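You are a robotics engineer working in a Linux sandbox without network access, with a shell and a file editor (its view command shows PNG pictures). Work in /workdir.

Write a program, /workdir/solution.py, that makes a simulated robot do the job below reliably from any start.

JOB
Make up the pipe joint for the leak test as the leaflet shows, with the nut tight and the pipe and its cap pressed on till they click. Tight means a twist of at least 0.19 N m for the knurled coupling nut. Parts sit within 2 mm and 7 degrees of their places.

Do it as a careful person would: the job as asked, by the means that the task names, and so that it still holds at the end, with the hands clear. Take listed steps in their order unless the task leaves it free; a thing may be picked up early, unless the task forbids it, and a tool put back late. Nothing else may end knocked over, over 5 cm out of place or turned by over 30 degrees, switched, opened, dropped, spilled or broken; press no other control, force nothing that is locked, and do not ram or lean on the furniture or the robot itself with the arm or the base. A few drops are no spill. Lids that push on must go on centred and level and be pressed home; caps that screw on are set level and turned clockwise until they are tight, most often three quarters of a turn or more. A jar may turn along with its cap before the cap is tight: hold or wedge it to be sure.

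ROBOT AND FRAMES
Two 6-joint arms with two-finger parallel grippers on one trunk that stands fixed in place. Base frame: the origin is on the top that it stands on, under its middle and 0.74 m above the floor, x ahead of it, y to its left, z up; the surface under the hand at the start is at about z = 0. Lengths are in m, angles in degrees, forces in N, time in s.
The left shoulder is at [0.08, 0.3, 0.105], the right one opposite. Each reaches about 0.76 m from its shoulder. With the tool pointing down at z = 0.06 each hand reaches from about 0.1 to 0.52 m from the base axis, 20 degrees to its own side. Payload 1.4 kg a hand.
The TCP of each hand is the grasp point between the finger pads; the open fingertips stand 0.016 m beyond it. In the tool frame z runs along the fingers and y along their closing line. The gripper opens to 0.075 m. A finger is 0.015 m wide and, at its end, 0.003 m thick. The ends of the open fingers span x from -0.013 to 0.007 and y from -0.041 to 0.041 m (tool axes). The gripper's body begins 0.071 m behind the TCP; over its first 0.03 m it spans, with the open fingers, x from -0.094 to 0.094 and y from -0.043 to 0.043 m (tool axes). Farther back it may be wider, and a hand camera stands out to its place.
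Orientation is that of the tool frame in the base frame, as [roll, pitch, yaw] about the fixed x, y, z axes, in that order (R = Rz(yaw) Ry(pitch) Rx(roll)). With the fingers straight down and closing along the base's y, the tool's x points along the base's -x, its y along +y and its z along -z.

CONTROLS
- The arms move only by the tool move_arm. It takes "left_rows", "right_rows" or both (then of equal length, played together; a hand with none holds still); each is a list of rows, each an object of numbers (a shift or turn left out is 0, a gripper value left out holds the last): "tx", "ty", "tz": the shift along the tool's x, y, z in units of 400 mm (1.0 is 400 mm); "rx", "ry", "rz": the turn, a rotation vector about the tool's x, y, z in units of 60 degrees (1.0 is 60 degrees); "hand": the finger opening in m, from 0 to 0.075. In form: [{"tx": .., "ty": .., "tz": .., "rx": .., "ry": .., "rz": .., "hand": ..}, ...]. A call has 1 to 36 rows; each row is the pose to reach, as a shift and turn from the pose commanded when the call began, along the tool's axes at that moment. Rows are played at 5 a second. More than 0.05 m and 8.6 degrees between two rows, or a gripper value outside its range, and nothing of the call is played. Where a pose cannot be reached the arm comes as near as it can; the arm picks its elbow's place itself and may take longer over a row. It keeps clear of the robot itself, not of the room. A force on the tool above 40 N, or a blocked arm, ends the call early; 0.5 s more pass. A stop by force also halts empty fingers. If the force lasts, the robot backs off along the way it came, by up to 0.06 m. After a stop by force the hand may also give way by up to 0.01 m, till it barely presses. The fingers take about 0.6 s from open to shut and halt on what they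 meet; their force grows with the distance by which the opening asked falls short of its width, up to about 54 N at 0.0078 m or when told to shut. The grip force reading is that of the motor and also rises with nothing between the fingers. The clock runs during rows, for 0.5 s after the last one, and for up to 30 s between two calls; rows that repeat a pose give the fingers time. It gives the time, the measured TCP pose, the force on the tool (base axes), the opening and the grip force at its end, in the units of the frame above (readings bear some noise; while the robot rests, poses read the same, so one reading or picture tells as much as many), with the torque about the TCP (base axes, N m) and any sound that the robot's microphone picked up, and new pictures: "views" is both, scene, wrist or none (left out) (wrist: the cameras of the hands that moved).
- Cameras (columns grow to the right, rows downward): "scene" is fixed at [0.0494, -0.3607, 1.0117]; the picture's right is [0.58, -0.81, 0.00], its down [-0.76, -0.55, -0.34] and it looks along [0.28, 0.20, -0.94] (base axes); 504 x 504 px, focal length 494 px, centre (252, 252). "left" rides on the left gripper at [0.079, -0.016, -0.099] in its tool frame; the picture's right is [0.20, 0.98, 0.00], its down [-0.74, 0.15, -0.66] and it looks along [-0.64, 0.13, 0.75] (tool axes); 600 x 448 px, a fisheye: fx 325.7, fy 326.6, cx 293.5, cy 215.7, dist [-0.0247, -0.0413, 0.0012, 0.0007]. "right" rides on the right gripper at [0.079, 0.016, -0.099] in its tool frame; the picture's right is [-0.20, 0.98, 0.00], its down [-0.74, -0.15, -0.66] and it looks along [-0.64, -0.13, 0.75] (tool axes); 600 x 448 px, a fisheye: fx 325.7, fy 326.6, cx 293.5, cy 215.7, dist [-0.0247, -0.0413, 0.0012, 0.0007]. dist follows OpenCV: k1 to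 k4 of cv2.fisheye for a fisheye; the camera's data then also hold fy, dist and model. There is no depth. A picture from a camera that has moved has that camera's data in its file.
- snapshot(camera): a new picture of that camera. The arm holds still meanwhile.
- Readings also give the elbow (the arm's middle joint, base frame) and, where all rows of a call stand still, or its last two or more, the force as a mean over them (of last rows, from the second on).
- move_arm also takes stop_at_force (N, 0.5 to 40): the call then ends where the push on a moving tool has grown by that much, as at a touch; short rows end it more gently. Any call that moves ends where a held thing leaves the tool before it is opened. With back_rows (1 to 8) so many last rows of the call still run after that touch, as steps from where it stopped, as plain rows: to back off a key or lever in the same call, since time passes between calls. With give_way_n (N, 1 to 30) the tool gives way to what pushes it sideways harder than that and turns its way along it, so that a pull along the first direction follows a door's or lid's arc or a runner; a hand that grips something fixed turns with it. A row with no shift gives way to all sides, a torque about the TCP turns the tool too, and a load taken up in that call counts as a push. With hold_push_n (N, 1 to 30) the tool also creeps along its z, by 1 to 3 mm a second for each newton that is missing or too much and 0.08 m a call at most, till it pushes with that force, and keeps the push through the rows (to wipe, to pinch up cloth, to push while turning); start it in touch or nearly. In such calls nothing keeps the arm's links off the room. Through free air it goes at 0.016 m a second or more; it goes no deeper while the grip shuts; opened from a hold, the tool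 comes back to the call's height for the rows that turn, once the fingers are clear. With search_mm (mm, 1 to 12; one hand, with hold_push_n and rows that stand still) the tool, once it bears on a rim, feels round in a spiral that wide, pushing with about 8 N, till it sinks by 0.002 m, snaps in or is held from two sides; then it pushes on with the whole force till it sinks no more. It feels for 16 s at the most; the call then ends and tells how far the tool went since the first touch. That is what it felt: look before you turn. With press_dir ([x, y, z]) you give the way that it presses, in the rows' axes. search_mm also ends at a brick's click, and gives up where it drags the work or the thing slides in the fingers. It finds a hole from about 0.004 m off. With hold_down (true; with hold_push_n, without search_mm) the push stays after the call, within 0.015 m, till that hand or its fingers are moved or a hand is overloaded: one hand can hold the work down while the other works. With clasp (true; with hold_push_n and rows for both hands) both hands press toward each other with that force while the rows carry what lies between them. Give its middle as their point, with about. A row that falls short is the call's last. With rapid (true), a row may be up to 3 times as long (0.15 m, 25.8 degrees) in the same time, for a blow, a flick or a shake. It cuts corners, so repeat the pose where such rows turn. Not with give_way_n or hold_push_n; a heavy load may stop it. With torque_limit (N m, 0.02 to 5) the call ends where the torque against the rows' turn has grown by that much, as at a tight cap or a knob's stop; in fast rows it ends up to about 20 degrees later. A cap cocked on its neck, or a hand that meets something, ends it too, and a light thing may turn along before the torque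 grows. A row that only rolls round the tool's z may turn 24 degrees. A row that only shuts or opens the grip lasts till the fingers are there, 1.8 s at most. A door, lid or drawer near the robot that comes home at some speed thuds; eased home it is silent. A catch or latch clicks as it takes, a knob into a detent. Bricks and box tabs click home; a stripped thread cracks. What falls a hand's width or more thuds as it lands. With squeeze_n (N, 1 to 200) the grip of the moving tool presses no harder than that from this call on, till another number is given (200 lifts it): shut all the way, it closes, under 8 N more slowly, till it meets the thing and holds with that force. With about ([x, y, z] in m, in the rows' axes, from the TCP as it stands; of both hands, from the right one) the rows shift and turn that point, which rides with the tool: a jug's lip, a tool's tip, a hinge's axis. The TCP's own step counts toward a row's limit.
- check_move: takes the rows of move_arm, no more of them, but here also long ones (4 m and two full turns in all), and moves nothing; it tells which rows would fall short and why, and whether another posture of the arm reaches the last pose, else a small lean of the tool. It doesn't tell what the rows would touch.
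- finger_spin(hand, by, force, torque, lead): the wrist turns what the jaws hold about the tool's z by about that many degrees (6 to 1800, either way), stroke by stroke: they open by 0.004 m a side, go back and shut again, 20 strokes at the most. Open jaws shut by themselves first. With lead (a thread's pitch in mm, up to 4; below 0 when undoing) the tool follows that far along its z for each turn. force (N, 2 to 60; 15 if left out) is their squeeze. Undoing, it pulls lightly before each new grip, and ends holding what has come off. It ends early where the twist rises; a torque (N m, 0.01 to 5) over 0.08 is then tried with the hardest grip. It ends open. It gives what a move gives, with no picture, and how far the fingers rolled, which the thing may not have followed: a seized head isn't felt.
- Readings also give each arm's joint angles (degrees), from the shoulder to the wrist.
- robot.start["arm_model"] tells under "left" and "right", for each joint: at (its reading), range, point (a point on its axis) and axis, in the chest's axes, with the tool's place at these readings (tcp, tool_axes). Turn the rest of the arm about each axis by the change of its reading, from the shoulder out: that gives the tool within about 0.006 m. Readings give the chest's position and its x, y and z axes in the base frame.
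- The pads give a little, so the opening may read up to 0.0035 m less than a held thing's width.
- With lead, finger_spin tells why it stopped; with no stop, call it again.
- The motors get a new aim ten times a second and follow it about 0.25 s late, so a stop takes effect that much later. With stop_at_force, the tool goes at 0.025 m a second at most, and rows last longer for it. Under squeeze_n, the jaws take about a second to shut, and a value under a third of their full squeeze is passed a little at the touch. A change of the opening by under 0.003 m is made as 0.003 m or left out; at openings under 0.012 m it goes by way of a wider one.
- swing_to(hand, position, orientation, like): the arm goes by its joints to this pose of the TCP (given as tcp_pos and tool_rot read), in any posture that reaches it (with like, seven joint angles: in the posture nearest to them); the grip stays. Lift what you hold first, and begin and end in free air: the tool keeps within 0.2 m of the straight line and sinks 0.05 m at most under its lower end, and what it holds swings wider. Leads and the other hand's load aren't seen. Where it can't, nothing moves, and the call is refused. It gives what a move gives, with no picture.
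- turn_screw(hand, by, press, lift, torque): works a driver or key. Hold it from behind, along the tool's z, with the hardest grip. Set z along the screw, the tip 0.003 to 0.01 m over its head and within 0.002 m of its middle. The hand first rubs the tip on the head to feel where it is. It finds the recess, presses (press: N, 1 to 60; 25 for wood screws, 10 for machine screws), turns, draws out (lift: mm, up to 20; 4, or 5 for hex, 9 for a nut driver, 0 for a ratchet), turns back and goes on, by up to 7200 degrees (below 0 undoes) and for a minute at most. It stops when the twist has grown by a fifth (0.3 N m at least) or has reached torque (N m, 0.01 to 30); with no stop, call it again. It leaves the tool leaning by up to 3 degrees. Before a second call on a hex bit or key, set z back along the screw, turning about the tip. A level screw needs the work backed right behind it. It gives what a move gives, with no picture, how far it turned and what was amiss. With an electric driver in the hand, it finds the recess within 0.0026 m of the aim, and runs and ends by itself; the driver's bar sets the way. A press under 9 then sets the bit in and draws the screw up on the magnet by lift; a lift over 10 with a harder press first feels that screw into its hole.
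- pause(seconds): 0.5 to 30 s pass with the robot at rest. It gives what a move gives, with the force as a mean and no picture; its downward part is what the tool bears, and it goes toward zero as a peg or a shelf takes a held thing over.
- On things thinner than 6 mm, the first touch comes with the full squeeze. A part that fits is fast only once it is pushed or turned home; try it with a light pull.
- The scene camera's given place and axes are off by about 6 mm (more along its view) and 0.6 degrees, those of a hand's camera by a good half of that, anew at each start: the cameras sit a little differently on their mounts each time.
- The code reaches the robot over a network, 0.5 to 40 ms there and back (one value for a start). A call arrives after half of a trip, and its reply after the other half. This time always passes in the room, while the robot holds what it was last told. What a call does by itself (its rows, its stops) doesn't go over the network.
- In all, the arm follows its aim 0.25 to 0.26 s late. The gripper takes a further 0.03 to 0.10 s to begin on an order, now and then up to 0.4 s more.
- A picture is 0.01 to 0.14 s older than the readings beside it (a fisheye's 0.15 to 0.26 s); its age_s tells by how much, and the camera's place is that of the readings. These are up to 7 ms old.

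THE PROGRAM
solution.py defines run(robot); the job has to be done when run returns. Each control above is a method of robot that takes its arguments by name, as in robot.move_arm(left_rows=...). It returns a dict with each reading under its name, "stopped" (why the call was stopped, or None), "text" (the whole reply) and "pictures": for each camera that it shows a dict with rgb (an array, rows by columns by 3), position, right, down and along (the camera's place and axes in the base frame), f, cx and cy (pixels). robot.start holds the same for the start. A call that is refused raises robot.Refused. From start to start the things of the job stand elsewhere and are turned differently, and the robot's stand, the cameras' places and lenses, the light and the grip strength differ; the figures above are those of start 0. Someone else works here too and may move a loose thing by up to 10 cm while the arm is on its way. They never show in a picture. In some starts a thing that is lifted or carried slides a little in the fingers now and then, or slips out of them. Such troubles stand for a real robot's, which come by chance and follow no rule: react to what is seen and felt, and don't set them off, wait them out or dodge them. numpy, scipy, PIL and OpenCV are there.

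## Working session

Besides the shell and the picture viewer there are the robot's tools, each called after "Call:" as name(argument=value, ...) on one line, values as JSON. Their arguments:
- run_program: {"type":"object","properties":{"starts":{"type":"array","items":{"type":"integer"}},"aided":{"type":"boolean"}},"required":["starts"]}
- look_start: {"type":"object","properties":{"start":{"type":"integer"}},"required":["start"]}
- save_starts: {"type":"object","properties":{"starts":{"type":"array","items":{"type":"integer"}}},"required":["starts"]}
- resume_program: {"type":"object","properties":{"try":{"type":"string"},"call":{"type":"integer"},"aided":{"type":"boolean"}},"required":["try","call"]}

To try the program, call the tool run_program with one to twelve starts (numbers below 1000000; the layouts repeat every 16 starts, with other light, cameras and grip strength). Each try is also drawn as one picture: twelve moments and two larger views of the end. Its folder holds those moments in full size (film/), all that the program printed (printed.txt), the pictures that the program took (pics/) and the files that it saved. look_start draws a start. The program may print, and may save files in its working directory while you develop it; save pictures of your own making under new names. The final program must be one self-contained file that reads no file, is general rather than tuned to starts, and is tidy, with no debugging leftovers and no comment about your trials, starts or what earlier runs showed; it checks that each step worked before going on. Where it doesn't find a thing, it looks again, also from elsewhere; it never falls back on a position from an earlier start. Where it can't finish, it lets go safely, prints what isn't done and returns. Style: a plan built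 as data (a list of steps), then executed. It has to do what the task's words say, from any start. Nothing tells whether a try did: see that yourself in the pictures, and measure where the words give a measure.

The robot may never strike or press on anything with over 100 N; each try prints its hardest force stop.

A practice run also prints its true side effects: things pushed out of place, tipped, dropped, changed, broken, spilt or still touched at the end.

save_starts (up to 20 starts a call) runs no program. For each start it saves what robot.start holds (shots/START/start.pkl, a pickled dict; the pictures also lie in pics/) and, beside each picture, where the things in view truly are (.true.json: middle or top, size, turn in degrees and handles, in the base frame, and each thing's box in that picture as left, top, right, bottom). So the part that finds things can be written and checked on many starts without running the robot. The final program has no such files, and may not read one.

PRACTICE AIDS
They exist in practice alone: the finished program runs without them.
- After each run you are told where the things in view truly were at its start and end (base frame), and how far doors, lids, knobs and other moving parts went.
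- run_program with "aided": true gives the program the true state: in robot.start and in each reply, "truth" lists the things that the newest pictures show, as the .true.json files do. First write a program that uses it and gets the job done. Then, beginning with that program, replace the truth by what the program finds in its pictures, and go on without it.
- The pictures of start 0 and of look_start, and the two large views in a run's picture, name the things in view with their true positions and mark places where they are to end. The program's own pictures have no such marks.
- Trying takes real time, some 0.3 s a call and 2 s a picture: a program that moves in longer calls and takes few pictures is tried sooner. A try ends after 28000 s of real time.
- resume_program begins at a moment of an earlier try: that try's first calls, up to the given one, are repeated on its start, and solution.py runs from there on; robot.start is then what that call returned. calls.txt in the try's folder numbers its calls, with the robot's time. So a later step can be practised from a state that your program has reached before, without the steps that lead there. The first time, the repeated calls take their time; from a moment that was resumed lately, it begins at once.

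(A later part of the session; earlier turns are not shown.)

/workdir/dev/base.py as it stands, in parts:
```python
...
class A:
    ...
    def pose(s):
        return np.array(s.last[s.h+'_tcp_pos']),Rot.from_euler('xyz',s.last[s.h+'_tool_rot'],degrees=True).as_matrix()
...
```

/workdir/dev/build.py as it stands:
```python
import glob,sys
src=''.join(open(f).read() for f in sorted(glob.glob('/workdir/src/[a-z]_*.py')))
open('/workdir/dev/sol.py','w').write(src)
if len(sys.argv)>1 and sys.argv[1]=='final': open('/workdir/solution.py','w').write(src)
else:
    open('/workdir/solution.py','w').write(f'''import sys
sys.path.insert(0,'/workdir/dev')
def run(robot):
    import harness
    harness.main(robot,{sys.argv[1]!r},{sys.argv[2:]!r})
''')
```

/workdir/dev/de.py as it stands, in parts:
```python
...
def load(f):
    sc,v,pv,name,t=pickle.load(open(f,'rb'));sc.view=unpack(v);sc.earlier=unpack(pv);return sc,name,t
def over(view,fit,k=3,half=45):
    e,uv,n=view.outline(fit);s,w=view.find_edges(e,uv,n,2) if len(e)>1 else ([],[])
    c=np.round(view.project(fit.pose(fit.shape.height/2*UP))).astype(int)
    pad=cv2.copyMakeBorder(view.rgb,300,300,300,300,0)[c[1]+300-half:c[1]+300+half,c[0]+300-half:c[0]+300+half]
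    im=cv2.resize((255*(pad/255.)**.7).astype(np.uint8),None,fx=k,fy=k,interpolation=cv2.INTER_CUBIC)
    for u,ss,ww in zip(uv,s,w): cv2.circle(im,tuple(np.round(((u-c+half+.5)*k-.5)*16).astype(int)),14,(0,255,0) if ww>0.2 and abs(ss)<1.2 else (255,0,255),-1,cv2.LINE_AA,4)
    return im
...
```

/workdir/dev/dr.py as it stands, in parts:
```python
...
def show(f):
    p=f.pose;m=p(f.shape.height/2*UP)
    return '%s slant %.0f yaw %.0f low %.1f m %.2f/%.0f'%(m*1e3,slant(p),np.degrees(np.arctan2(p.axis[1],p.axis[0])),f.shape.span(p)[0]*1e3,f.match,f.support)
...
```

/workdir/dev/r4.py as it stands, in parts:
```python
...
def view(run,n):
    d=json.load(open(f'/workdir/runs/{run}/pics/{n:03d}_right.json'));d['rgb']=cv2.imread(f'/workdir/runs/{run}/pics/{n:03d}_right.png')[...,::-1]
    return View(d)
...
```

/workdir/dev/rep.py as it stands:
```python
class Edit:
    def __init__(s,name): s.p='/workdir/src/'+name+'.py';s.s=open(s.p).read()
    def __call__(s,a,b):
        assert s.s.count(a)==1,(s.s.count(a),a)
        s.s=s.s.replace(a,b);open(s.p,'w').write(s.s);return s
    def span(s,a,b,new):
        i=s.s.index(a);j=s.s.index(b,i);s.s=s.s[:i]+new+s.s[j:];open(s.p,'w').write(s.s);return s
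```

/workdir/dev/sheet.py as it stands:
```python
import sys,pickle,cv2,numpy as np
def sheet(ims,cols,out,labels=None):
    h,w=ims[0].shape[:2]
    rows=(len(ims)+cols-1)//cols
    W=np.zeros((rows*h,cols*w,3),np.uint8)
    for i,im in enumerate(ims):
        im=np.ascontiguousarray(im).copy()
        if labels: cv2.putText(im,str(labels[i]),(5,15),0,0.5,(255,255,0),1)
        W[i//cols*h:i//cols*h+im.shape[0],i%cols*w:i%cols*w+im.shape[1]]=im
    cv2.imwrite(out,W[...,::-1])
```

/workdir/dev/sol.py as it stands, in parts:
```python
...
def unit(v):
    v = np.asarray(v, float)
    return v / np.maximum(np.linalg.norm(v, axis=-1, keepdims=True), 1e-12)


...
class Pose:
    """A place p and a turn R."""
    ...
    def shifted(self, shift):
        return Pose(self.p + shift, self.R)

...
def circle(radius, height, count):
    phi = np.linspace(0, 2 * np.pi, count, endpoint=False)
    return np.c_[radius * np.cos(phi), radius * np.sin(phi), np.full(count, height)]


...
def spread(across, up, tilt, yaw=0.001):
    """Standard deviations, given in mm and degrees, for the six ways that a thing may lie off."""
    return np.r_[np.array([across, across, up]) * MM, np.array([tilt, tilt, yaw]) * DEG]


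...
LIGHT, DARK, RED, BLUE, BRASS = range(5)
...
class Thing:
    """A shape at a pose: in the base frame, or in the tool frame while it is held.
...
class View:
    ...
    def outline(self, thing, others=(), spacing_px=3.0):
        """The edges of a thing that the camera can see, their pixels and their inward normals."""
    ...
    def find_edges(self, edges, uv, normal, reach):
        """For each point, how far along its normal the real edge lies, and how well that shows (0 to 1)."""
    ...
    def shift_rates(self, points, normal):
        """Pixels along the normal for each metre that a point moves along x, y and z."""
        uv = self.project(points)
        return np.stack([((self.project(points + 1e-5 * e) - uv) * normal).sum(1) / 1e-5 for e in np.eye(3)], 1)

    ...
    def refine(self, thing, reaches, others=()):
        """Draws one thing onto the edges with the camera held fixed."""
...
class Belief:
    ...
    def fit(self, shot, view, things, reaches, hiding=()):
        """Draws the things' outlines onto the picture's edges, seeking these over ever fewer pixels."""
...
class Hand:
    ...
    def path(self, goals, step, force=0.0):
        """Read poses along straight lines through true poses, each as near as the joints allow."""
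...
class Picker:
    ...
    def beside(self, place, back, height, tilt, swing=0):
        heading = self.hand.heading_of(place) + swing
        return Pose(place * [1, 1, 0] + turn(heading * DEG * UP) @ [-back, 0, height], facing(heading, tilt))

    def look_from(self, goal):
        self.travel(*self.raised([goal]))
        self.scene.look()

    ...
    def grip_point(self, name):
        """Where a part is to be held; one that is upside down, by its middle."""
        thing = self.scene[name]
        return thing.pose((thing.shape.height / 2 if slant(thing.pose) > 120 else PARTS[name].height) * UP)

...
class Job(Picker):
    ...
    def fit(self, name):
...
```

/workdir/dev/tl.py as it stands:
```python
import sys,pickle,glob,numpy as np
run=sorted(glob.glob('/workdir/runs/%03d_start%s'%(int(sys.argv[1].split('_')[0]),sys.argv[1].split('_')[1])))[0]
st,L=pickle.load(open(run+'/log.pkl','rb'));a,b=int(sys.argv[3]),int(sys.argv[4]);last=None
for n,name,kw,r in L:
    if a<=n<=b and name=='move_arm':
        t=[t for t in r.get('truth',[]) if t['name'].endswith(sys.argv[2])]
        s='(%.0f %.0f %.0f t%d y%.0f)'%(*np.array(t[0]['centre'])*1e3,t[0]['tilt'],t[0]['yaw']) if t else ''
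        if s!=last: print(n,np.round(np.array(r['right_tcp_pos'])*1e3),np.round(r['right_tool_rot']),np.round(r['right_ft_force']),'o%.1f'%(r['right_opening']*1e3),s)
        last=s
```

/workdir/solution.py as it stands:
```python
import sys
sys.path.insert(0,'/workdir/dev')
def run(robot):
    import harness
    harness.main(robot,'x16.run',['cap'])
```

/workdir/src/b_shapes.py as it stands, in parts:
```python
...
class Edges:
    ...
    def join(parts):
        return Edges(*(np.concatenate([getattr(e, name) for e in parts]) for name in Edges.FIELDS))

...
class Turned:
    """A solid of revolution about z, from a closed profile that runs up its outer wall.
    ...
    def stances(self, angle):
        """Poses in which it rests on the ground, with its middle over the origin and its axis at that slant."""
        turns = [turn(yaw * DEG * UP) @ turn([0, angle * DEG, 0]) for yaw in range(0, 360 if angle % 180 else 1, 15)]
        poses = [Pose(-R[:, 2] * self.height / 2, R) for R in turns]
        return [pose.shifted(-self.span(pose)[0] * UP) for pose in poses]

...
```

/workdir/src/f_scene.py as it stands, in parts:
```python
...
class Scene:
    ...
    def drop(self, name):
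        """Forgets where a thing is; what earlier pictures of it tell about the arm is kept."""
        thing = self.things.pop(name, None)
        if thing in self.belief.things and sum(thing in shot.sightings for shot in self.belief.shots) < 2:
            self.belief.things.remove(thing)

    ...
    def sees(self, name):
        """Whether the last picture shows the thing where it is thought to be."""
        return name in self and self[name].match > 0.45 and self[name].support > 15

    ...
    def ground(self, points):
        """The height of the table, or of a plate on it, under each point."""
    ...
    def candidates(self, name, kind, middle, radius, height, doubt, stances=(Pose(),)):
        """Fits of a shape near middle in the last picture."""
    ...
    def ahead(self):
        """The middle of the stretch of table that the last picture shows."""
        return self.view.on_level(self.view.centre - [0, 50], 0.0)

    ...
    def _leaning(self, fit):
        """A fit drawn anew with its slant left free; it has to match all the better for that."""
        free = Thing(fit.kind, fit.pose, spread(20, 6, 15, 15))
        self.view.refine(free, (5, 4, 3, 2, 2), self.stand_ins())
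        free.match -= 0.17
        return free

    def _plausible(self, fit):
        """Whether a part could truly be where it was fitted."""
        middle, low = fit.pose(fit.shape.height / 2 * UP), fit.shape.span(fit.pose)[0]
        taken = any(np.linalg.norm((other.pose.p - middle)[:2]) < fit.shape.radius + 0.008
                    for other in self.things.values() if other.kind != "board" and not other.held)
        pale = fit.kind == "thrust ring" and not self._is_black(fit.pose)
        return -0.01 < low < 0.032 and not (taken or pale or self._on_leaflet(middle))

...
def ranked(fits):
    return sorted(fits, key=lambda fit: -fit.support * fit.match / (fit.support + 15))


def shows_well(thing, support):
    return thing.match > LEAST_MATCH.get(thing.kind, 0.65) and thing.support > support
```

```bash
cd /workdir/dev; rm /tmp/ds/*_00c.pkl /tmp/ds/*_02c.pkl /tmp/ds/*_07c.pkl 2>/dev/null; ls /tmp/ds | grep -v '_[0-9][0-9][0-9][0-9]_'; export OMP_NUM_THREADS=1; python de.py '200_014[58]*,200_018*,201_018*,201_0197*,201_0200*,202_027*,202_0309*,202_031*,202_032*,201_0417*,201_0420*,201_043*,202_0689*,202_069*,202_0707*,202_0710*,202_041*,200_032*,200_033*,202_044*,202_045*'
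```

```text
200_0145_f cap t137 none  7s
200_0148_c cap t137 ok [ 196.18 -318.98   21.8 ] slant 140 yaw -18 low 1.8 m 0.93/113 8s
200_0181_f cap t90 none  7s
200_0184_c cap t90 none  8s
200_0327_f grip ring t0 ok [366.75 -31.88   7.35] slant 0 yaw 119 low 1.1 m 0.72/48 4s
200_0330_c grip ring t0 ok [367.19 -31.31   6.05] slant 0 yaw 140 low -0.2 m 0.73/56 4s
201_0184_f cap t90 ok [ 320.82 -301.28   18.91] slant 90 yaw 139 low -0.6 m 0.84/85 7s
201_0187_c cap t90 ok [ 320.59 -301.28   19.41] slant 90 yaw 139 low -0.1 m 0.80/83 8s
201_0197_f cap t90 ok [ 320.59 -301.16   19.68] slant 90 yaw 138 low 0.2 m 0.82/79 8s
201_0200_c cap t90 ok [ 320.56 -301.32   19.45] slant 90 yaw 139 low -0.0 m 0.84/87 8s
201_0417_f grip ring t180 WRONG [ 377.13 -136.34   21.87] slant 87 yaw -90 low 4.3 m 0.50/23 4s
201_0420_c grip ring t180 ok [377.38 -35.81   5.44] slant 179 yaw 37 low -1.3 m 0.79/89 4s
201_0436_f grip ring t180 ok [379.11 -34.74   2.64] slant 177 yaw 15 low -4.8 m 0.79/80 4s
201_0439_c grip ring t180 ok [377.87 -35.2    4.27] slant 178 yaw 58 low -2.7 m 0.74/83 4s
202_0273_f cap t19 none  7s
202_0276_c cap t19 none  8s
202_0309_f cap t90 ok [201.86 -72.34  17.77] slant 90 yaw -91 low -1.7 m 0.90/85 8s
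202_0312_c cap t90 ok [201.85 -72.37  18.41] slant 90 yaw -91 low -1.1 m 0.88/94 9s
202_0321_f cap t90 ok [201.82 -72.48  18.32] slant 90 yaw -91 low -1.1 m 0.89/83 8s
202_0324_c cap t90 ok [201.86 -72.32  18.3 ] slant 90 yaw -92 low -1.2 m 0.88/95 9s
202_0416_f nut t180 ok [ 327.84 -313.81   23.14] slant 178 yaw -25 low 1.6 m 0.87/140 4s
202_0419_c nut t180 ok [ 328.13 -313.83   22.75] slant 178 yaw -22 low 1.2 m 0.82/144 4s
202_0448_f nut t90 ok [64.32 14.73 28.61] slant 89 yaw -19 low 1.3 m 0.88/93 4s
202_0451_c nut t90 ok [62.89 16.32 28.31] slant 90 yaw -19 low 1.2 m 0.74/95 4s
202_0689_f grip ring t177 ok [397.46 -65.14   4.21] slant 179 yaw -26 low -2.7 m 0.72/70 4s
202_0692_c grip ring t177 ok [396.74 -65.25   5.32] slant 179 yaw 86 low -1.6 m 0.77/83 4s
202_0707_f grip ring t177 WRONG [396.59 -65.63   8.28] slant 80 yaw -146 low -9.7 m 0.74/52 4s
202_0710_c grip ring t177 WRONG [395.89 -65.52   9.16] slant 79 yaw -155 low -8.9 m 0.80/59 4s
```

View /workdir/pics/o.png

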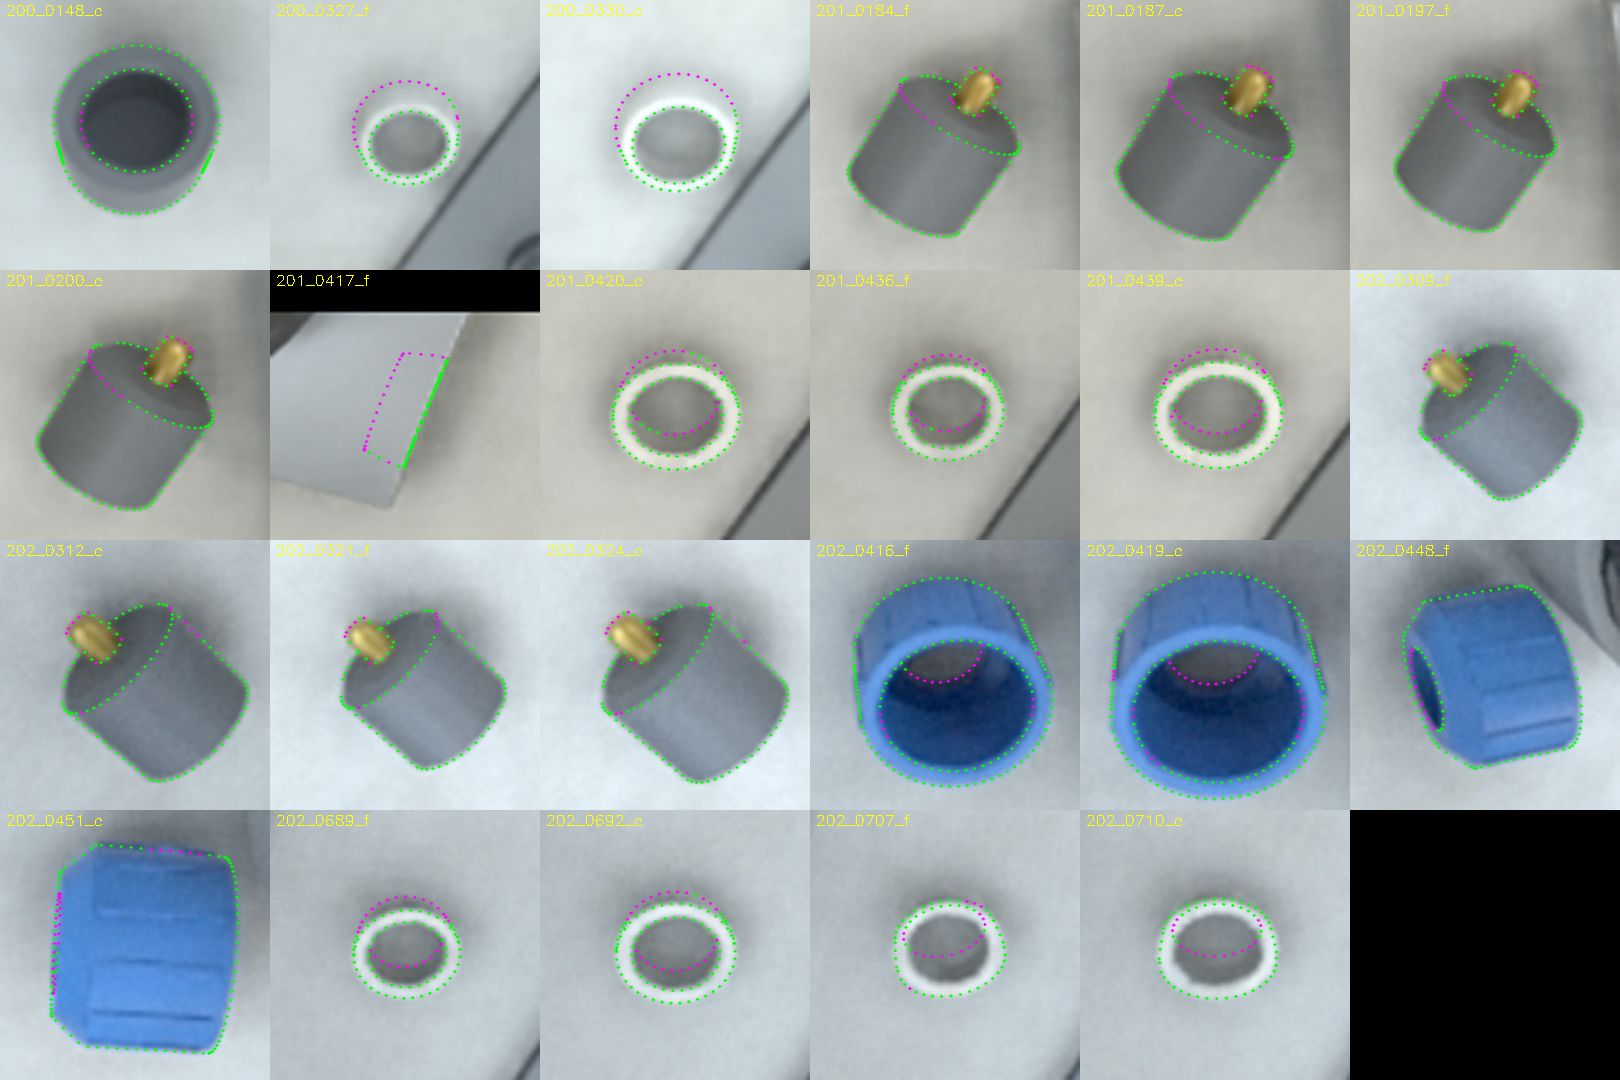

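```bash
cd /workdir/dev; cat > dc.py <<'EOF'
import sys
from de import *
ims=[];lab=[]
for g in sys.argv[1].split(','):
    sc,name,t=load(glob.glob('/tmp/ds/76_'+g+'*.pkl')[0]);sc.drop(name);shape=SHAPES[name]
    print(g,name,t['centre'],t['tilt'])
    a=sc.candidates(name,name,sc.ahead(),0.2,0.012,spread(20,6,0.5))
    for ang in FALLEN[name]: a+=sc.candidates(name,name,sc.ahead(),0.2,0.004,spread(20,6,6,8),shape.stances(ang))
    a+=[sc._leaning(f) for f in ranked(a)[:3]]
    near=[f for f in ranked(a) if np.linalg.norm((f.pose(shape.height/2*UP)-t['centre'])[:2])<0.04]
    for f in near[:4]: print('  ',show(f),sc._plausible(f));ims.append(over(sc.view,f));lab.append(g)
    if not near:
        f=Thing(name,Pose(np.array(t['centre'])-[0.013,0,0.02]));ims.append(over(sc.view,f,1,135));lab.append(g+' truth')
from sheet import sheet
sheet(ims[:24],6,'/workdir/pics/o.png',lab[:24])
EOF
export OMP_NUM_THREADS=1; python dc.py 200_0145,200_0181,200_0184,202_0273,202_0276,202_0707
```

```text
200_0145 cap [0.2, -0.32, 0.019] 137
   [ 203.89 -316.38   23.28] slant 127 yaw -9 low 2.7 m 0.57/43 True
   [ 204.07 -316.41   23.46] slant 127 yaw -9 low 2.9 m 0.41/45 True
   [ 203.72 -315.14   22.96] slant 137 yaw 19 low 3.5 m 0.38/34 True
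200_0181 cap [0.198, -0.06, 0.02] 90
   [199.01 -58.11  17.25] slant 91 yaw 135 low -2.4 m 0.64/78 True
   [208.54 -64.82  14.3 ] slant 88 yaw -45 low -5.7 m 0.61/60 True
   [199.23 -57.8   16.57] slant 91 yaw 135 low -3.1 m 0.48/79 True
   [198.45 -64.49   7.78] slant 89 yaw -134 low -12.0 m 0.51/48 False
200_0184 cap [0.198, -0.06, 0.02] 90
   [198.71 -58.36  17.93] slant 92 yaw 135 low -1.7 m 0.61/84 True
   [197.7  -64.85   9.53] slant 89 yaw -135 low -10.3 m 0.51/55 False
   [202.04 -69.85  18.73] slant 95 yaw -44 low -1.4 m 0.50/53 True
   [198.78 -58.26  17.71] slant 92 yaw 135 low -2.0 m 0.44/84 True
202_0273 cap [0.426, -0.383, 0.028] 19
   [ 402.83 -387.04   14.43] slant 147 yaw -128 low -6.9 m 0.64/61 True
   [ 397.22 -384.99   20.91] slant 89 yaw -170 low 1.0 m 0.60/57 True
   [ 404.38 -387.23   11.81] slant 149 yaw -131 low -9.8 m 0.56/69 True
   [ 394.89 -382.31   24.3 ] slant 89 yaw -178 low 4.5 m 0.58/55 True
202_0276 cap [0.426, -0.383, 0.028] 19
   [ 393.24 -381.37   26.05] slant 89 yaw 179 low 6.5 m 0.56/61 True
   [ 399.72 -384.87   16.87] slant 139 yaw -36 low -3.0 m 0.53/62 True
   [ 394.09 -383.23   23.25] slant 127 yaw -13 low 2.7 m 0.52/63 True
   [ 395.98 -384.46   22.87] slant 86 yaw -169 low 2.2 m 0.52/56 True
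202_0707 grip ring [0.417, -0.068, 0.007] 177
   [402.38 -62.2   -3.66] slant 170 yaw 31 low -12.8 m 0.79/80 False
   [404.73 -61.12  -5.37] slant 151 yaw 28 low -18.5 m 0.72/78 False
   [396.   -65.82   9.28] slant 81 yaw -148 low -8.7 m 0.75/53 True
   [389.01 -69.63  20.65] slant 0 yaw -133 low 14.4 m 0.68/48 True
```

View /workdir/pics/o.png

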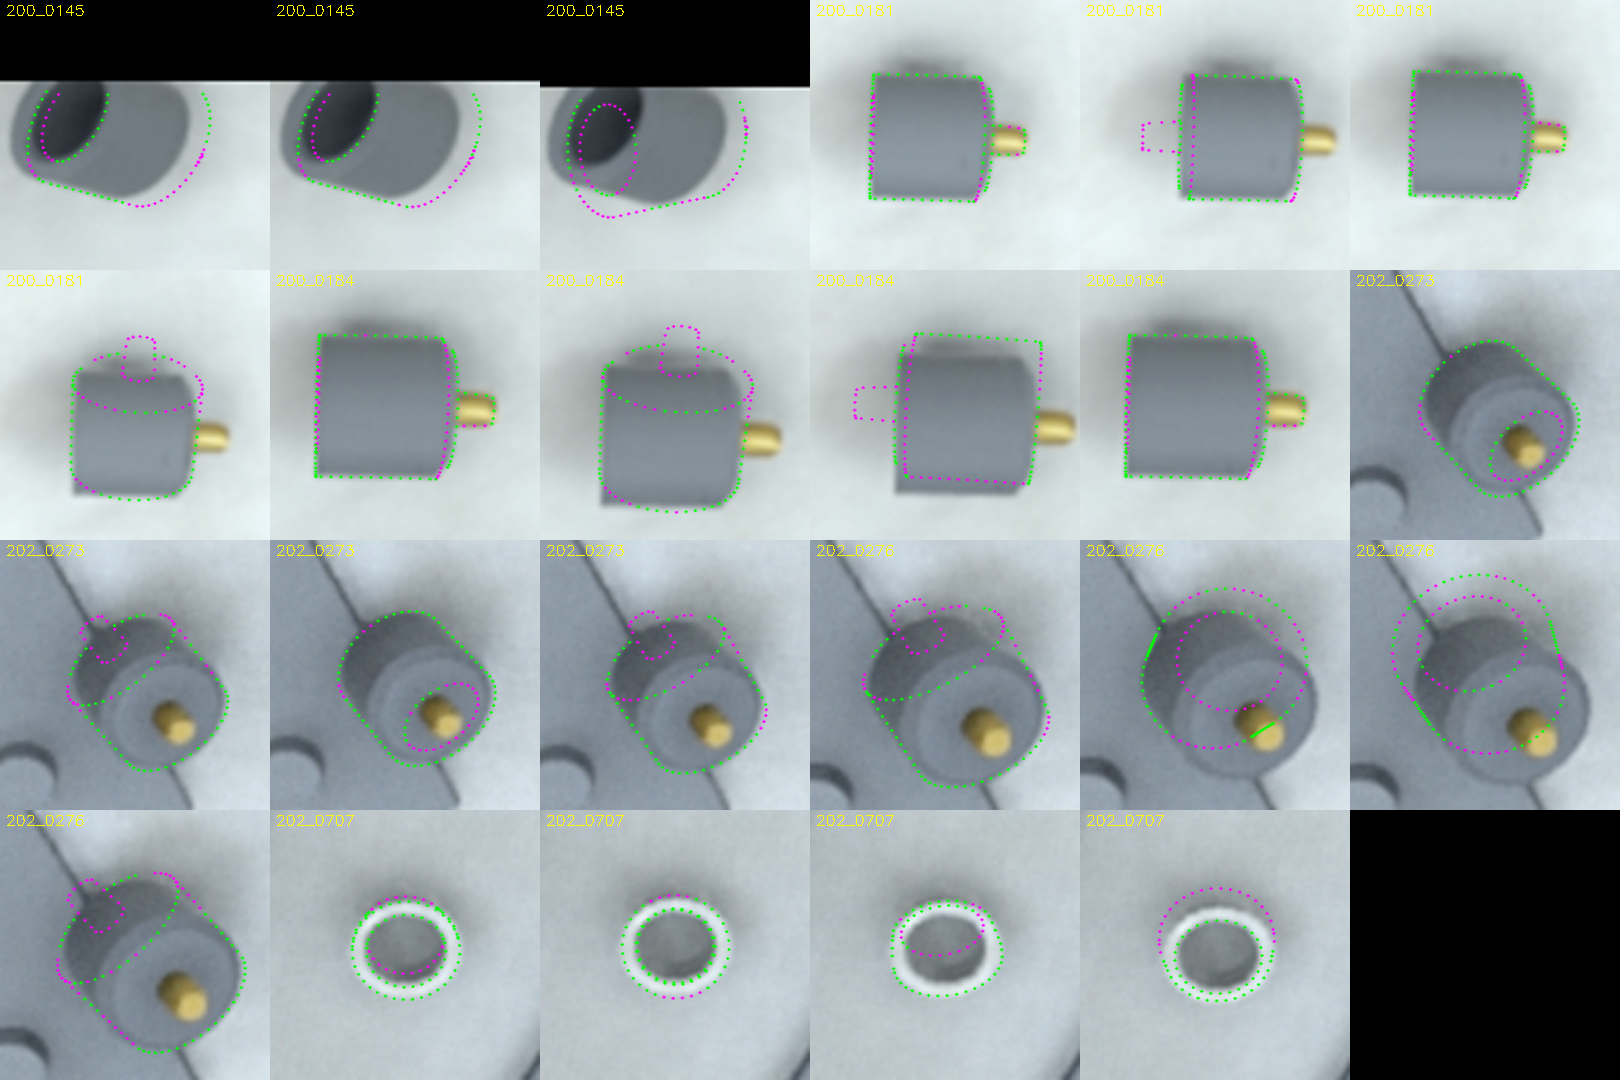

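```bash
cd /workdir/dev; cat > /tmp/e3.py <<'EOF'
import sys; sys.path.insert(0,'/workdir/dev')
import rep
E=rep.Edit('b_shapes')
E('"hc" if eye[2] < 0 else ""','"hc" if unit(eye)[2] < -0.25 else ""')
E=rep.Edit('f_scene')
E('spread(20, 6, 6, 8), shape.stances(angle)','spread(20, 3, 6, 8), shape.stances(angle)')
E.span('FALLEN = {','# From this slant','''FALLEN = {"pipe": (90,), "seal": (30, 90), "thrust ring": (20, 90), "grip ring": (20, 90, 160, 180),
          "nut": (15, 90, 180), "liner": (90, 180), "cap": (20, 90, 140)}
''')
E=rep.Edit('g_job')
E('''                self.look_from(self.beside(self.grip_point(name), 0.03, 0.17, 15))
                if scene.sees(name) or''','''                self.look_from(self.beside(self.grip_point(name), 0.03, 0.17, 15, next(self.sides)))
                if shows_well(scene[name], 25) or''')
E('and takes a closer look at what it finds."""','and takes a closer look, from the side, at what it finds."""')
E('''no longer in its place
''','''no longer in its place
        self.sides = cycle((30, -30, 0))
''')
E=rep.Edit('a_head')
E('from itertools import product','from itertools import cycle, product')
EOF
python /tmp/e3.py; python build.py x16.run cap; export OMP_NUM_THREADS=1; python tl.py 76_202 nut 436 452; awk '/^#438 /,/^#449 /' ../runs/076_start202/log.txt | cut -c1-200;  python de.py '200_014[58]*,200_018*,201_018*,202_027*,202_0309*,201_0417*,201_0420*,201_043*,202_0689*,202_069*,202_0707*,202_0710*,202_041*,200_032*,200_033*,202_044*,202_045*'
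```

```text
436 [ 351. -327.   61.] [-172.   39. -115.] [ 1. -0. -0.] o52.9 (352 -316 46 t180 y-35)
439 [216. -44.  69.] [ 171.  -34. -173.] [-1.  0.  4.] o52.9 (224 -56 67 t105 y-91)
442 [200. -42.  64.] [ 169.  -40. -174.] [-3. -1. 11.] o52.9 (206 -51 65 t98 y-94)
443 [215. -46.  37.] [ 172.  -34. -174.] [1. 0. 2.] o66.0 (86 12 27 t90 y-108)
444 [216. -45.  65.] [ 172.  -34. -173.] [ 0. -0. -1.] o66.0 (86 14 27 t90 y-108)
#438 snapshot  {'camera': 'right'}  t None None F None T None o None None taken
    look nut:0.88/175 HELD nut loc [ 1.75 -0.1  11.09] tilt 179.2 foot [ -53.48 -105.89   68.48] T(352 -316 z25 t180 y-35)
  > lift nut -> True
#439 move_arm 23 {}  t 730.8 [0.2165, -0.0439, 0.0694] F [-1.4, 0.1, 3.8] T [0.1, -0.1, 0.05] o 0.0529 51.1 
#440 pause  {'seconds': 0.5}  t 731.8 [0.2165, -0.0439, 0.0693] F [-0.8, -1.4, 4.7] T [0.09, -0.17, 0.04] o 0.0529 51.2 
#441 snapshot  {'camera': 'right'}  t None None F None T None o None None taken
    look nut:0.88/175 HELD nut loc [ 1.76 -0.1  11.09] tilt 105.8 foot [-68.61 178.88  73.05] T(224 -56 z36 t105 y-91)
#442 move_arm 17 {}  t 735.9 [0.2001, -0.0415, 0.0644] F [-2.9, -1.4, 11.3] T [0.2, -0.18, 0.0] o 0.0529 51.1 
#443 move_arm 4 {} hand 0.0660 t 737.4 [0.2153, -0.0462, 0.0366] F [0.7, 0.2, 2.2] T [-0.03, 0.1, -0.05] o 0.066 0.1 
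#444 move_arm 6 {}  t 739.1 [0.2161, -0.0453, 0.0653] F [0.1, -0.2, -0.7] T [0.01, -0.04, 0.03] o 0.066 0.0 
#445 move_arm 4 {} hand 0.0750 t 740.4 [0.2165, -0.0456, 0.0656] F [0.0, -0.5, -1.4] T [0.01, -0.02, 0.0] o 0.075 0.1 
  > set_down -> None
#446 move_arm 23 {}  t 745.6 [0.1793, -0.0733, 0.2083] F [-0.2, 1.1, 0.6] T [0.0, 0.02, -0.01] o 0.075 0.2 
#447 pause  {'seconds': 0.5}  t 746.6 [0.1792, -0.0733, 0.2083] F [0.9, 0.8, 1.3] T [-0.03, 0.05, -0.01] o 0.075 0.0 
#448 snapshot  {'camera': 'right'}  t None None F None T None o None None taken
    look stand:0.65/78 pipe:0.96/82 
  > find nut -> True
#449 move_arm 8 {}  t 752.7 [0.0737, 0.0049, 0.1871] F [0.1, 0.3, 1.8] T [-0.04, -0.03, -0.03] o 0.075 0.1 
200_0145_f cap t137 none  9s
200_0148_c cap t137 ok [ 196.18 -318.98   21.8 ] slant 140 yaw -18 low 1.8 m 0.93/113 11s
200_0181_f cap t90 ok [199.14 -57.86  16.79] slant 91 yaw 135 low -2.8 m 0.83/77 10s
200_0184_c cap t90 ok [198.72 -58.26  17.71] slant 92 yaw 135 low -2.0 m 0.77/79 11s
200_0327_f grip ring t0 WRONG [374.99 -25.5   -9.35] slant 178 yaw -17 low -16.3 m 0.74/68 9s
200_0330_c grip ring t0 ok [367.19 -31.31   6.05] slant 0 yaw 140 low -0.2 m 0.73/56 9s
201_0184_f cap t90 ok [ 320.82 -301.28   18.91] slant 90 yaw 139 low -0.6 m 0.84/85 10s
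201_0187_c cap t90 ok [ 320.58 -301.28   19.42] slant 90 yaw 139 low -0.1 m 0.80/83 10s
201_0417_f grip ring t180 WRONG [382.4 -32.3  -1.5] slant 157 yaw 36 low -13.4 m 0.87/81 9s
201_0420_c grip ring t180 ok [377.38 -35.82   5.45] slant 179 yaw 36 low -1.3 m 0.79/89 10s
201_0436_f grip ring t180 ok [379.05 -34.67   2.6 ] slant 177 yaw 27 low -4.7 m 0.78/78 9s
201_0439_c grip ring t180 ok [377.91 -35.19   4.17] slant 178 yaw 55 low -2.8 m 0.74/84 9s
202_0273_f cap t19 ok [ 403.72 -381.49   27.44] slant 20 yaw 91 low -0.4 m 0.95/92 10s
202_0276_c cap t19 ok [ 403.46 -381.47   27.79] slant 19 yaw 91 low -0.0 m 0.87/97 11s
202_0309_f cap t90 ok [201.86 -72.34  17.78] slant 90 yaw -91 low -1.7 m 0.90/85 10s
202_0416_f nut t180 ok [ 327.84 -313.81   23.14] slant 178 yaw -25 low 1.6 m 0.87/140 7s
202_0419_c nut t180 ok [ 328.13 -313.83   22.75] slant 178 yaw -22 low 1.2 m 0.82/144 7s
202_0448_f nut t90 ok [64.32 14.73 28.61] slant 89 yaw -19 low 1.3 m 0.88/93 6s
202_0451_c nut t90 ok [62.89 16.32 28.31] slant 90 yaw -19 low 1.2 m 0.74/95 7s
202_0689_f grip ring t177 WRONG [399.3 -64.    7.2] slant 161 yaw 26 low -4.0 m 0.73/69 9s
202_0692_c grip ring t177 ok [396.8  -65.37   5.33] slant 179 yaw 27 low -1.4 m 0.77/83 9s
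202_0707_f grip ring t177 WRONG [403.43 -61.68  -2.6 ] slant 155 yaw 28 low -15.0 m 0.87/82 9s
202_0710_c grip ring t177 WRONG [400.83 -63.05   2.44] slant 158 yaw 27 low -9.3 m 0.73/74 9s
```

```bash
cd /workdir/dev; cat > dm.py <<'EOF'
from de import *
name='grip ring';S=SHAPES[name];ims=[]
for g in '201_0417 201_0420 201_0436 201_0439 201_0458 202_0689 202_0692 202_0707 202_0710 202_0734 202_0758 202_0788'.split():
    sc,_,t=load(glob.glob('/tmp/ds/76_'+g+'*.pkl')[0]);sc.drop(name)
    c=np.array([0.3775,-0.0355,0]) if g<'202' else np.array([0.3967,-0.0653,0])
    f=Thing(name,S.stances(180)[0].shifted(c),spread(5,0.1,0.1));sc.view.refine(f,(4,3,2,2))
    e,uv,n=sc.view.outline(f);s,w=sc.view.find_edges(e,uv,n,3);k=np.linalg.norm(sc.view.shift_rates(e.point,n),axis=1)
    print(g,'%.2f'%f.match,' '.join('%d.%d:%d/%.1f %+.2f'%(c//4,c%4,(e.curve==c).sum(),w[e.curve==c].mean(),np.average((s/k*1e3)[e.curve==c],weights=w[e.curve==c]+1e-6)) for c in np.unique(e.curve)))
    ims.append(over(sc.view,f,4,33))
from sheet import sheet
sheet(ims,6,'/workdir/pics/o.png')
EOF
python dm.py
```

```text
201_0417 0.75 0.0:13/1.0 +0.62 0.1:15/1.0 +0.01 1.0:20/1.0 +0.05 1.1:18/1.0 +0.18 1.2:1/1.0 +0.30 1.3:1/1.0 +0.35 2.0:6/1.0 +0.56 2.2:3/1.0 +1.07 2.3:3/1.0 +1.11 3.0:11/0.5 +2.59 4.0:13/0.3 +2.13
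201_0420 0.78 0.0:15/1.0 +0.53 0.1:16/1.0 +0.08 1.0:24/1.0 +0.03 1.1:19/1.0 +0.11 1.2:1/1.0 +0.21 1.3:1/1.0 +0.11 2.0:4/1.0 +0.52 2.2:3/1.0 +1.19 2.3:3/1.0 +1.01 3.0:14/0.4 +1.50 4.0:14/0.4 +1.15
201_0436 0.75 0.0:13/1.0 +0.53 0.1:15/1.0 +0.13 1.0:20/1.0 +0.11 1.1:18/1.0 +0.08 1.2:1/1.0 +0.15 1.3:1/1.0 +0.30 2.0:4/1.0 +0.44 2.2:3/1.0 +1.14 2.3:3/1.0 +1.05 3.0:12/0.4 +2.61 4.0:12/0.3 +1.83
201_0439 0.73 0.0:15/1.0 +0.55 0.1:17/1.0 +0.18 1.0:24/1.0 +0.08 1.1:19/1.0 +0.13 1.2:1/1.0 +0.31 1.3:1/1.0 +0.37 2.0:4/1.0 +0.63 2.2:3/1.0 +1.23 2.3:3/1.0 +0.96 3.0:14/0.4 +1.61 4.0:14/0.1 +1.17
201_0458 0.76 0.0:15/1.0 +0.49 0.1:16/1.0 +0.05 1.0:24/1.0 +0.09 1.1:19/1.0 +0.17 1.2:1/1.0 +0.21 1.3:1/1.0 +0.29 2.0:4/1.0 +0.67 2.2:3/1.0 +1.20 2.3:3/1.0 +1.23 3.0:14/0.3 +1.53 4.0:14/0.3 +1.41
202_0689 0.71 0.0:13/1.0 +0.50 0.1:14/1.0 +0.04 1.0:19/1.0 +0.08 1.1:17/1.0 +0.17 1.2:1/1.0 +0.37 1.3:1/1.0 +0.08 2.0:4/1.0 +0.58 2.2:3/1.0 +1.51 2.3:3/1.0 +1.27 3.0:12/0.2 +3.03 4.0:12/0.2 +2.04
202_0692 0.76 0.0:14/1.0 +0.49 0.1:15/1.0 +0.15 1.0:21/1.0 +0.08 1.1:19/1.0 +0.11 1.2:1/1.0 +0.06 1.3:1/1.0 +0.00 2.0:6/1.0 +0.48 2.2:3/1.0 +1.01 2.3:3/1.0 +1.07 3.0:12/0.3 +2.38 4.0:13/0.2 +2.05
202_0707 0.73 0.0:13/1.0 +0.54 0.1:15/1.0 +0.09 1.0:21/1.0 +0.06 1.1:17/1.0 +0.13 1.2:1/1.0 +0.33 1.3:1/1.0 +0.34 2.0:4/1.0 +0.77 2.2:3/1.0 +1.53 2.3:3/1.0 +1.05 3.0:12/0.3 +2.70 4.0:12/0.2 +2.04
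202_0710 0.74 0.0:14/1.0 +0.51 0.1:15/1.0 +0.32 1.0:21/1.0 +0.11 1.1:19/1.0 +0.11 1.2:1/1.0 +0.32 1.3:1/1.0 +0.10 2.0:6/1.0 +0.48 2.2:3/1.0 +0.99 2.3:3/1.0 +1.23 3.0:12/0.3 +2.59 4.0:13/0.2 +2.02
202_0734 0.72 0.0:14/1.0 +0.52 0.1:16/1.0 +0.20 1.0:21/1.0 +0.09 1.1:19/1.0 +0.14 1.2:1/1.0 +0.06 1.3:1/1.0 +0.03 2.0:6/1.0 +0.52 2.2:3/1.0 +1.32 2.3:3/1.0 +1.35 3.0:12/0.3 +2.75 4.0:13/0.2 +2.32
202_0758 0.73 0.0:14/1.0 +0.61 0.1:16/1.0 +0.14 1.0:21/1.0 +0.12 1.1:19/1.0 +0.24 1.2:1/1.0 +0.40 1.3:1/1.0 +0.33 2.0:6/1.0 +0.68 2.2:3/1.0 +1.30 2.3:3/1.0 +0.99 3.0:12/0.2 +2.60 4.0:13/0.2 +2.55
202_0788 0.72 0.0:14/1.0 +0.46 0.1:16/1.0 +0.08 1.0:22/1.0 +0.10 1.1:19/1.0 +0.25 1.2:1/1.0 +0.17 1.3:1/1.0 +0.45 2.0:5/1.0 +0.64 2.2:3/1.0 +1.50 2.3:3/1.0 +1.16 3.0:12/0.2 +2.40 4.0:13/0.2 +2.22
```

View /workdir/pics/o.png

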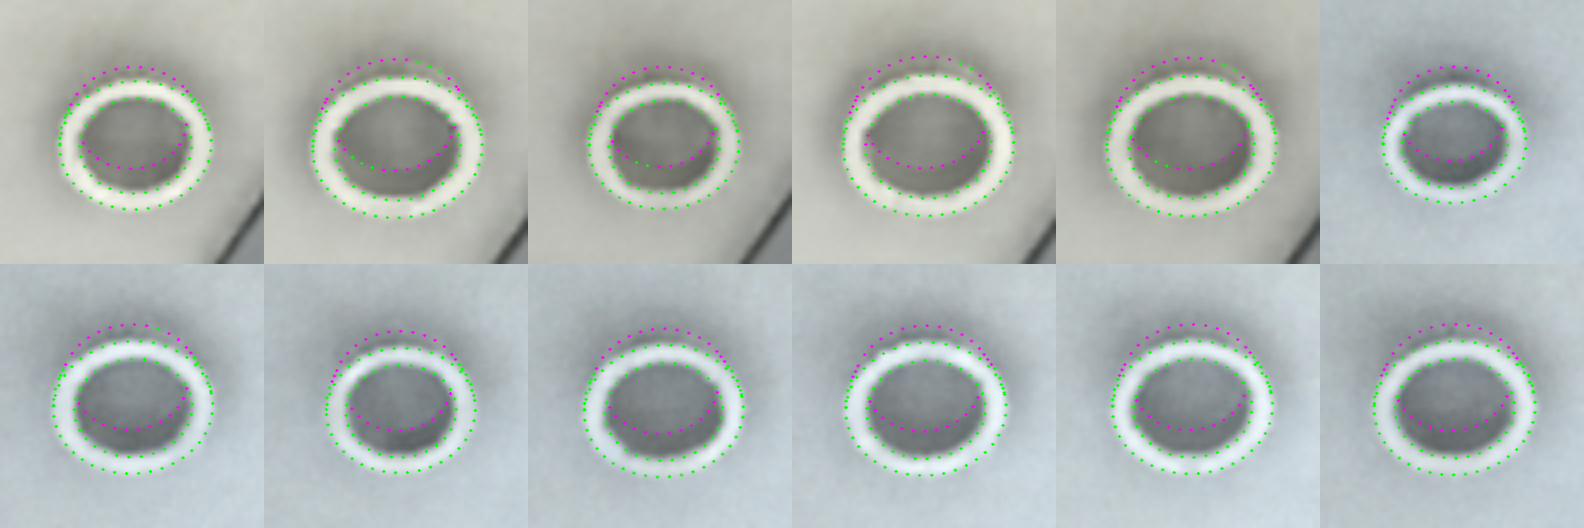

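```bash
cd /workdir/dev; cat > /tmp/e4.py <<'EOF'
import sys; sys.path.insert(0,'/workdir/dev')
import rep
E=rep.Edit('b_shapes')
E('''wall are of brass,
    u  as h and c, but only from underneath.
''','''wall are of brass.
    Marks after a slash hold instead where the solid is seen from underneath.
''')
E('''            channel = BRASS if "n" in marks else self.channel
            marks = marks.replace("u", "hc" if unit(eye)[2] < -0.25 else "")
''','''            marks = marks.split("/")[-1 if unit(eye)[2] < -0.3 else 0]
            channel = BRASS if "n" in marks else self.channel
''')
E.span('    "grip ring": Turned','    "liner"','''    "grip ring": Turned(LIGHT, [(13, 0.3, "/hc"), (17.2, 0.3, "os/oc"), (17.2, 3.4, "os/"), (15.35, 13, "o/"),
                                (12.7, 13, "hc/")]),
''')
E.span('    "nut": Turned','    "cap"','''    "nut": Turned(BLUE, [(21.5, 0.5, "/hc"), (27, 0.5, "os"), (27.2, 33.6, "os"), (19.7, 42, "o"), (13.5, 42, "hc/"),
                         (13.5, 38, ""), (21.5, 28, "")]),
''')
E('(13, 0, "u")','(13, 0, "/hc")')
E=rep.Edit('f_scene')
E('spread(20, 3, 6, 8), shape.stances(angle)','spread(20, 6, 6, 8), shape.stances(angle)')
E('(20, 90, 160, 180)','(20, 90, 180)')
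E('return -0.01 < low','return -0.008 < low')
EOF
python /tmp/e4.py; python build.py x16.run cap; export OMP_NUM_THREADS=1; (python de.py '200*,201*' grip_ring > /tmp/o1.txt &); python de.py '202*' grip_ring; sleep 15; cat /tmp/o1.txt; awk 'length>120' ../src/*
```

```text
202_0689_f grip ring t177 ok [395.65 -66.14   7.02] slant 179 yaw -100 low 0.1 m 1.00/63 6s
202_0692_c grip ring t177 ok [395.61 -65.87   7.22] slant 179 yaw 165 low 0.4 m 1.00/70 6s
202_0707_f grip ring t177 ok [397.04 -65.22   4.64] slant 178 yaw 24 low -2.3 m 1.00/66 6s
202_0710_c grip ring t177 ok [395.27 -65.83   7.65] slant 179 yaw 175 low 0.9 m 1.00/70 6s
202_0719_f grip ring t177 ok [396.43 -65.6    5.53] slant 179 yaw -44 low -1.3 m 1.00/66 6s
202_0722_c grip ring t177 ok [396.66 -65.18   4.98] slant 179 yaw 69 low -1.7 m 1.00/70 6s
202_0731_f grip ring t177 ok [396.22 -65.73   5.99] slant 179 yaw -39 low -0.8 m 1.00/66 6s
202_0734_c grip ring t177 ok [395.78 -65.7    6.7 ] slant 180 yaw -130 low 0.1 m 1.00/70 6s
202_0743_f grip ring t177 ok [396.59 -65.26   5.15] slant 180 yaw 81 low -1.5 m 1.00/66 6s
202_0746_c grip ring t177 ok [395.59 -65.87   7.1 ] slant 179 yaw 160 low 0.4 m 1.00/70 6s
202_0755_f grip ring t177 ok [395.66 -66.04   7.13] slant 180 yaw -142 low 0.6 m 1.00/67 6s
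202_0758_c grip ring t177 ok [396.14 -65.67   6.18] slant 179 yaw -103 low -0.5 m 1.00/70 6s
202_0773_f grip ring t177 ok [396.82 -65.34   5.06] slant 179 yaw 18 low -1.7 m 1.00/66 6s
202_0776_c grip ring t177 ok [396.26 -65.43   5.88] slant 180 yaw 87 low -0.7 m 1.00/70 6s
202_0785_f grip ring t177 ok [395.24 -66.06   7.63] slant 180 yaw -149 low 1.0 m 1.00/67 6s
202_0788_c grip ring t177 ok [395.97 -65.59   6.06] slant 179 yaw -129 low -0.7 m 1.00/72 6s
200_0327_f grip ring t0 ok [366.78 -31.9    7.32] slant 0 yaw 127 low 1.1 m 0.73/49 6s
200_0330_c grip ring t0 ok [367.   -31.44   6.4 ] slant 0 yaw 132 low 0.2 m 0.73/56 6s
201_0417_f grip ring t180 ok [376.82 -36.18   6.33] slant 180 yaw 177 low -0.3 m 1.00/67 6s
201_0420_c grip ring t180 ok [376.45 -36.44   7.04] slant 179 yaw -158 low 0.4 m 1.00/75 6s
201_0436_f grip ring t180 ok [377.29 -35.93   5.81] slant 179 yaw -24 low -1.0 m 1.00/66 6s
201_0439_c grip ring t180 ok [376.51 -36.13   6.66] slant 179 yaw 157 low 0.0 m 1.00/75 6s
201_0454_f grip ring t180 ok [376.87 -35.95   6.02] slant 179 yaw 159 low -0.9 m 1.00/66 6s
201_0458_c grip ring t180 ok [377.59 -35.62   4.92] slant 179 yaw 58 low -1.7 m 1.00/74 6s
201_0470_f grip ring t180 ok [376.62 -36.13   6.91] slant 180 yaw -161 low 0.3 m 1.00/66 6s
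201_0473_c grip ring t180 ok [376.7  -36.09   6.42] slant 179 yaw 164 low -0.2 m 1.00/75 6s
201_0488_f grip ring t180 ok [376.98 -35.95   6.24] slant 179 yaw 83 low -0.5 m 1.00/65 6s
201_0491_c grip ring t180 ok [376.95 -36.03   6.02] slant 179 yaw 130 low -0.6 m 1.00/75 6s
201_0506_f grip ring t180 ok [376.91 -35.96   6.07] slant 180 yaw 121 low -0.6 m 1.00/65 6s
201_0509_c grip ring t180 ok [377.2  -35.81   5.48] slant 179 yaw 99 low -1.2 m 1.00/75 6s
201_0524_f grip ring t180 ok [376.43 -36.28   6.98] slant 179 yaw 174 low 0.2 m 1.00/65 5s
201_0527_c grip ring t180 ok [377.45 -35.73   5.35] slant 179 yaw 72 low -1.3 m 1.00/75 6s
201_0542_f grip ring t180 ok [376.22 -36.53   7.43] slant 179 yaw -167 low 0.7 m 1.00/66 6s
201_0545_c grip ring t180 ok [376.8  -36.14   6.45] slant 180 yaw -161 low -0.2 m 1.00/75 6s
```

```bash
cd /workdir/dev; cat > /tmp/e5.py <<'EOF'
import sys; sys.path.insert(0,'/workdir/dev')
import rep
E=rep.Edit('f_scene')
E('''        return -0.008 < low < 0.032 and''','''        ground = self.ground(middle + circle(fit.shape.radius, 0, 8)).min()
        return ground - 0.008 < low < 0.032 and''')
EOF
python /tmp/e5.py; python build.py x16.run cap grip_ring; export OMP_NUM_THREADS=1; (python de.py '200*c,201*c' pipe,nut,liner,thrust_ring > /tmp/o1.txt &); python de.py '202*c' pipe,nut,liner,thrust_ring | cut -c1-110; sleep 5; cut -c1-110 /tmp/o1.txt
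```

```text
202_0056_c pipe t90 ok [ 267.99 -365.14    8.17] slant 90 yaw 160 low -4.8 m 0.99/74 4s
202_0091_c pipe t90 ok [203.32 -54.29   8.23] slant 89 yaw -45 low -5.4 m 0.93/106 3s
202_0126_c pipe t90 WRONG [232.92 -58.54  10.94] slant 88 yaw -172 low -3.7 m 1.00/46 3s
202_0158_c pipe t90 ok [195.81 -63.29  12.12] slant 90 yaw 135 low -0.8 m 0.98/121 3s
202_0187_c pipe t0 ok [202.02 -57.09  57.84] slant 0 yaw 60 low -1.9 m 1.00/146 3s
202_0419_c nut t180 ok [ 328.08 -313.87   22.75] slant 178 yaw -31 low 1.2 m 0.92/146 7s
202_0451_c nut t90 ok [62.89 16.32 28.31] slant 90 yaw -19 low 1.2 m 0.74/95 7s
202_0481_c nut t90 ok [63.22 15.23 29.44] slant 90 yaw -18 low 2.2 m 0.75/97 7s
202_0503_c nut t90 ok [62.39 11.72 34.69] slant 90 yaw 161 low 7.5 m 0.65/67 8s
202_0533_c nut t90 ok [63.45 15.96 28.31] slant 89 yaw -19 low 1.1 m 0.73/97 7s
202_0558_c nut t90 ok [63.32 15.69 29.18] slant 89 yaw -19 low 1.9 m 0.73/96 8s
202_0589_c nut t90 ok [64.18 14.92 29.76] slant 90 yaw -19 low 2.6 m 0.73/97 8s
202_0621_c nut t90 ok [63.39 16.39 28.62] slant 90 yaw -19 low 1.5 m 0.72/94 8s
202_0864_c thrust ring t0 WRONG [374.96  89.56  13.55] slant 0 yaw 83 low 8.2 m 0.81/95 5s
202_0927_c liner t84 ok [396.76 -37.97   9.81] slant 90 yaw 9 low -2.4 m 0.94/46 3s
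202_0974_c liner t84 none  3s
202_0980_c liner t84 none  3s
202_0998_c liner t84 none  3s
202_1028_c liner t84 WRONG [199.49 -51.87  11.97] slant 0 yaw 138 low -0.9 m 0.93/51 4s
200_0047_c pipe t0 ok [ 349.98 -477.87   67.45] slant 0 yaw -137 low 7.8 m 0.97/148 3s
200_0266_c nut t0 ok [ 288.76 -340.96   21.07] slant 0 yaw -72 low 0.5 m 0.97/118 7s
200_0539_c thrust ring t0 ok [294.8  -91.61   6.98] slant 0 yaw 51 low 1.7 m 0.69/72 6s
200_0600_c liner t84 WRONG [376.68 -99.52  15.32] slant 167 yaw -130 low -0.5 m 0.93/42 3s
200_0642_c liner t84 ok [202.42 -55.08   2.67] slant 81 yaw 133 low -8.7 m 0.63/40 3s
201_0050_c pipe t90 ok [ 277.66 -365.48    7.26] slant 89 yaw 168 low -6.1 m 0.97/70 4s
201_0076_c pipe t90 ok [205.95 -51.56   9.28] slant 90 yaw -44 low -3.3 m 0.95/109 3s
201_0102_c pipe t0 ok [192.53 -58.34  59.73] slant 0 yaw 40 low 0.0 m 0.96/142 3s
201_0321_c nut t90 ok [ 412.93 -282.37   28.92] slant 90 yaw -92 low 1.7 m 0.98/84 6s
201_0356_c nut t0 ok [199.66 -61.71  22.69] slant 0 yaw 49 low 2.2 m 0.96/116 7s
201_0710_c liner t1 WRONG [315.16 -47.61   7.81] slant 84 yaw -20 low -3.1 m 0.78/36 3s
201_0748_c liner t1 none  3s
```

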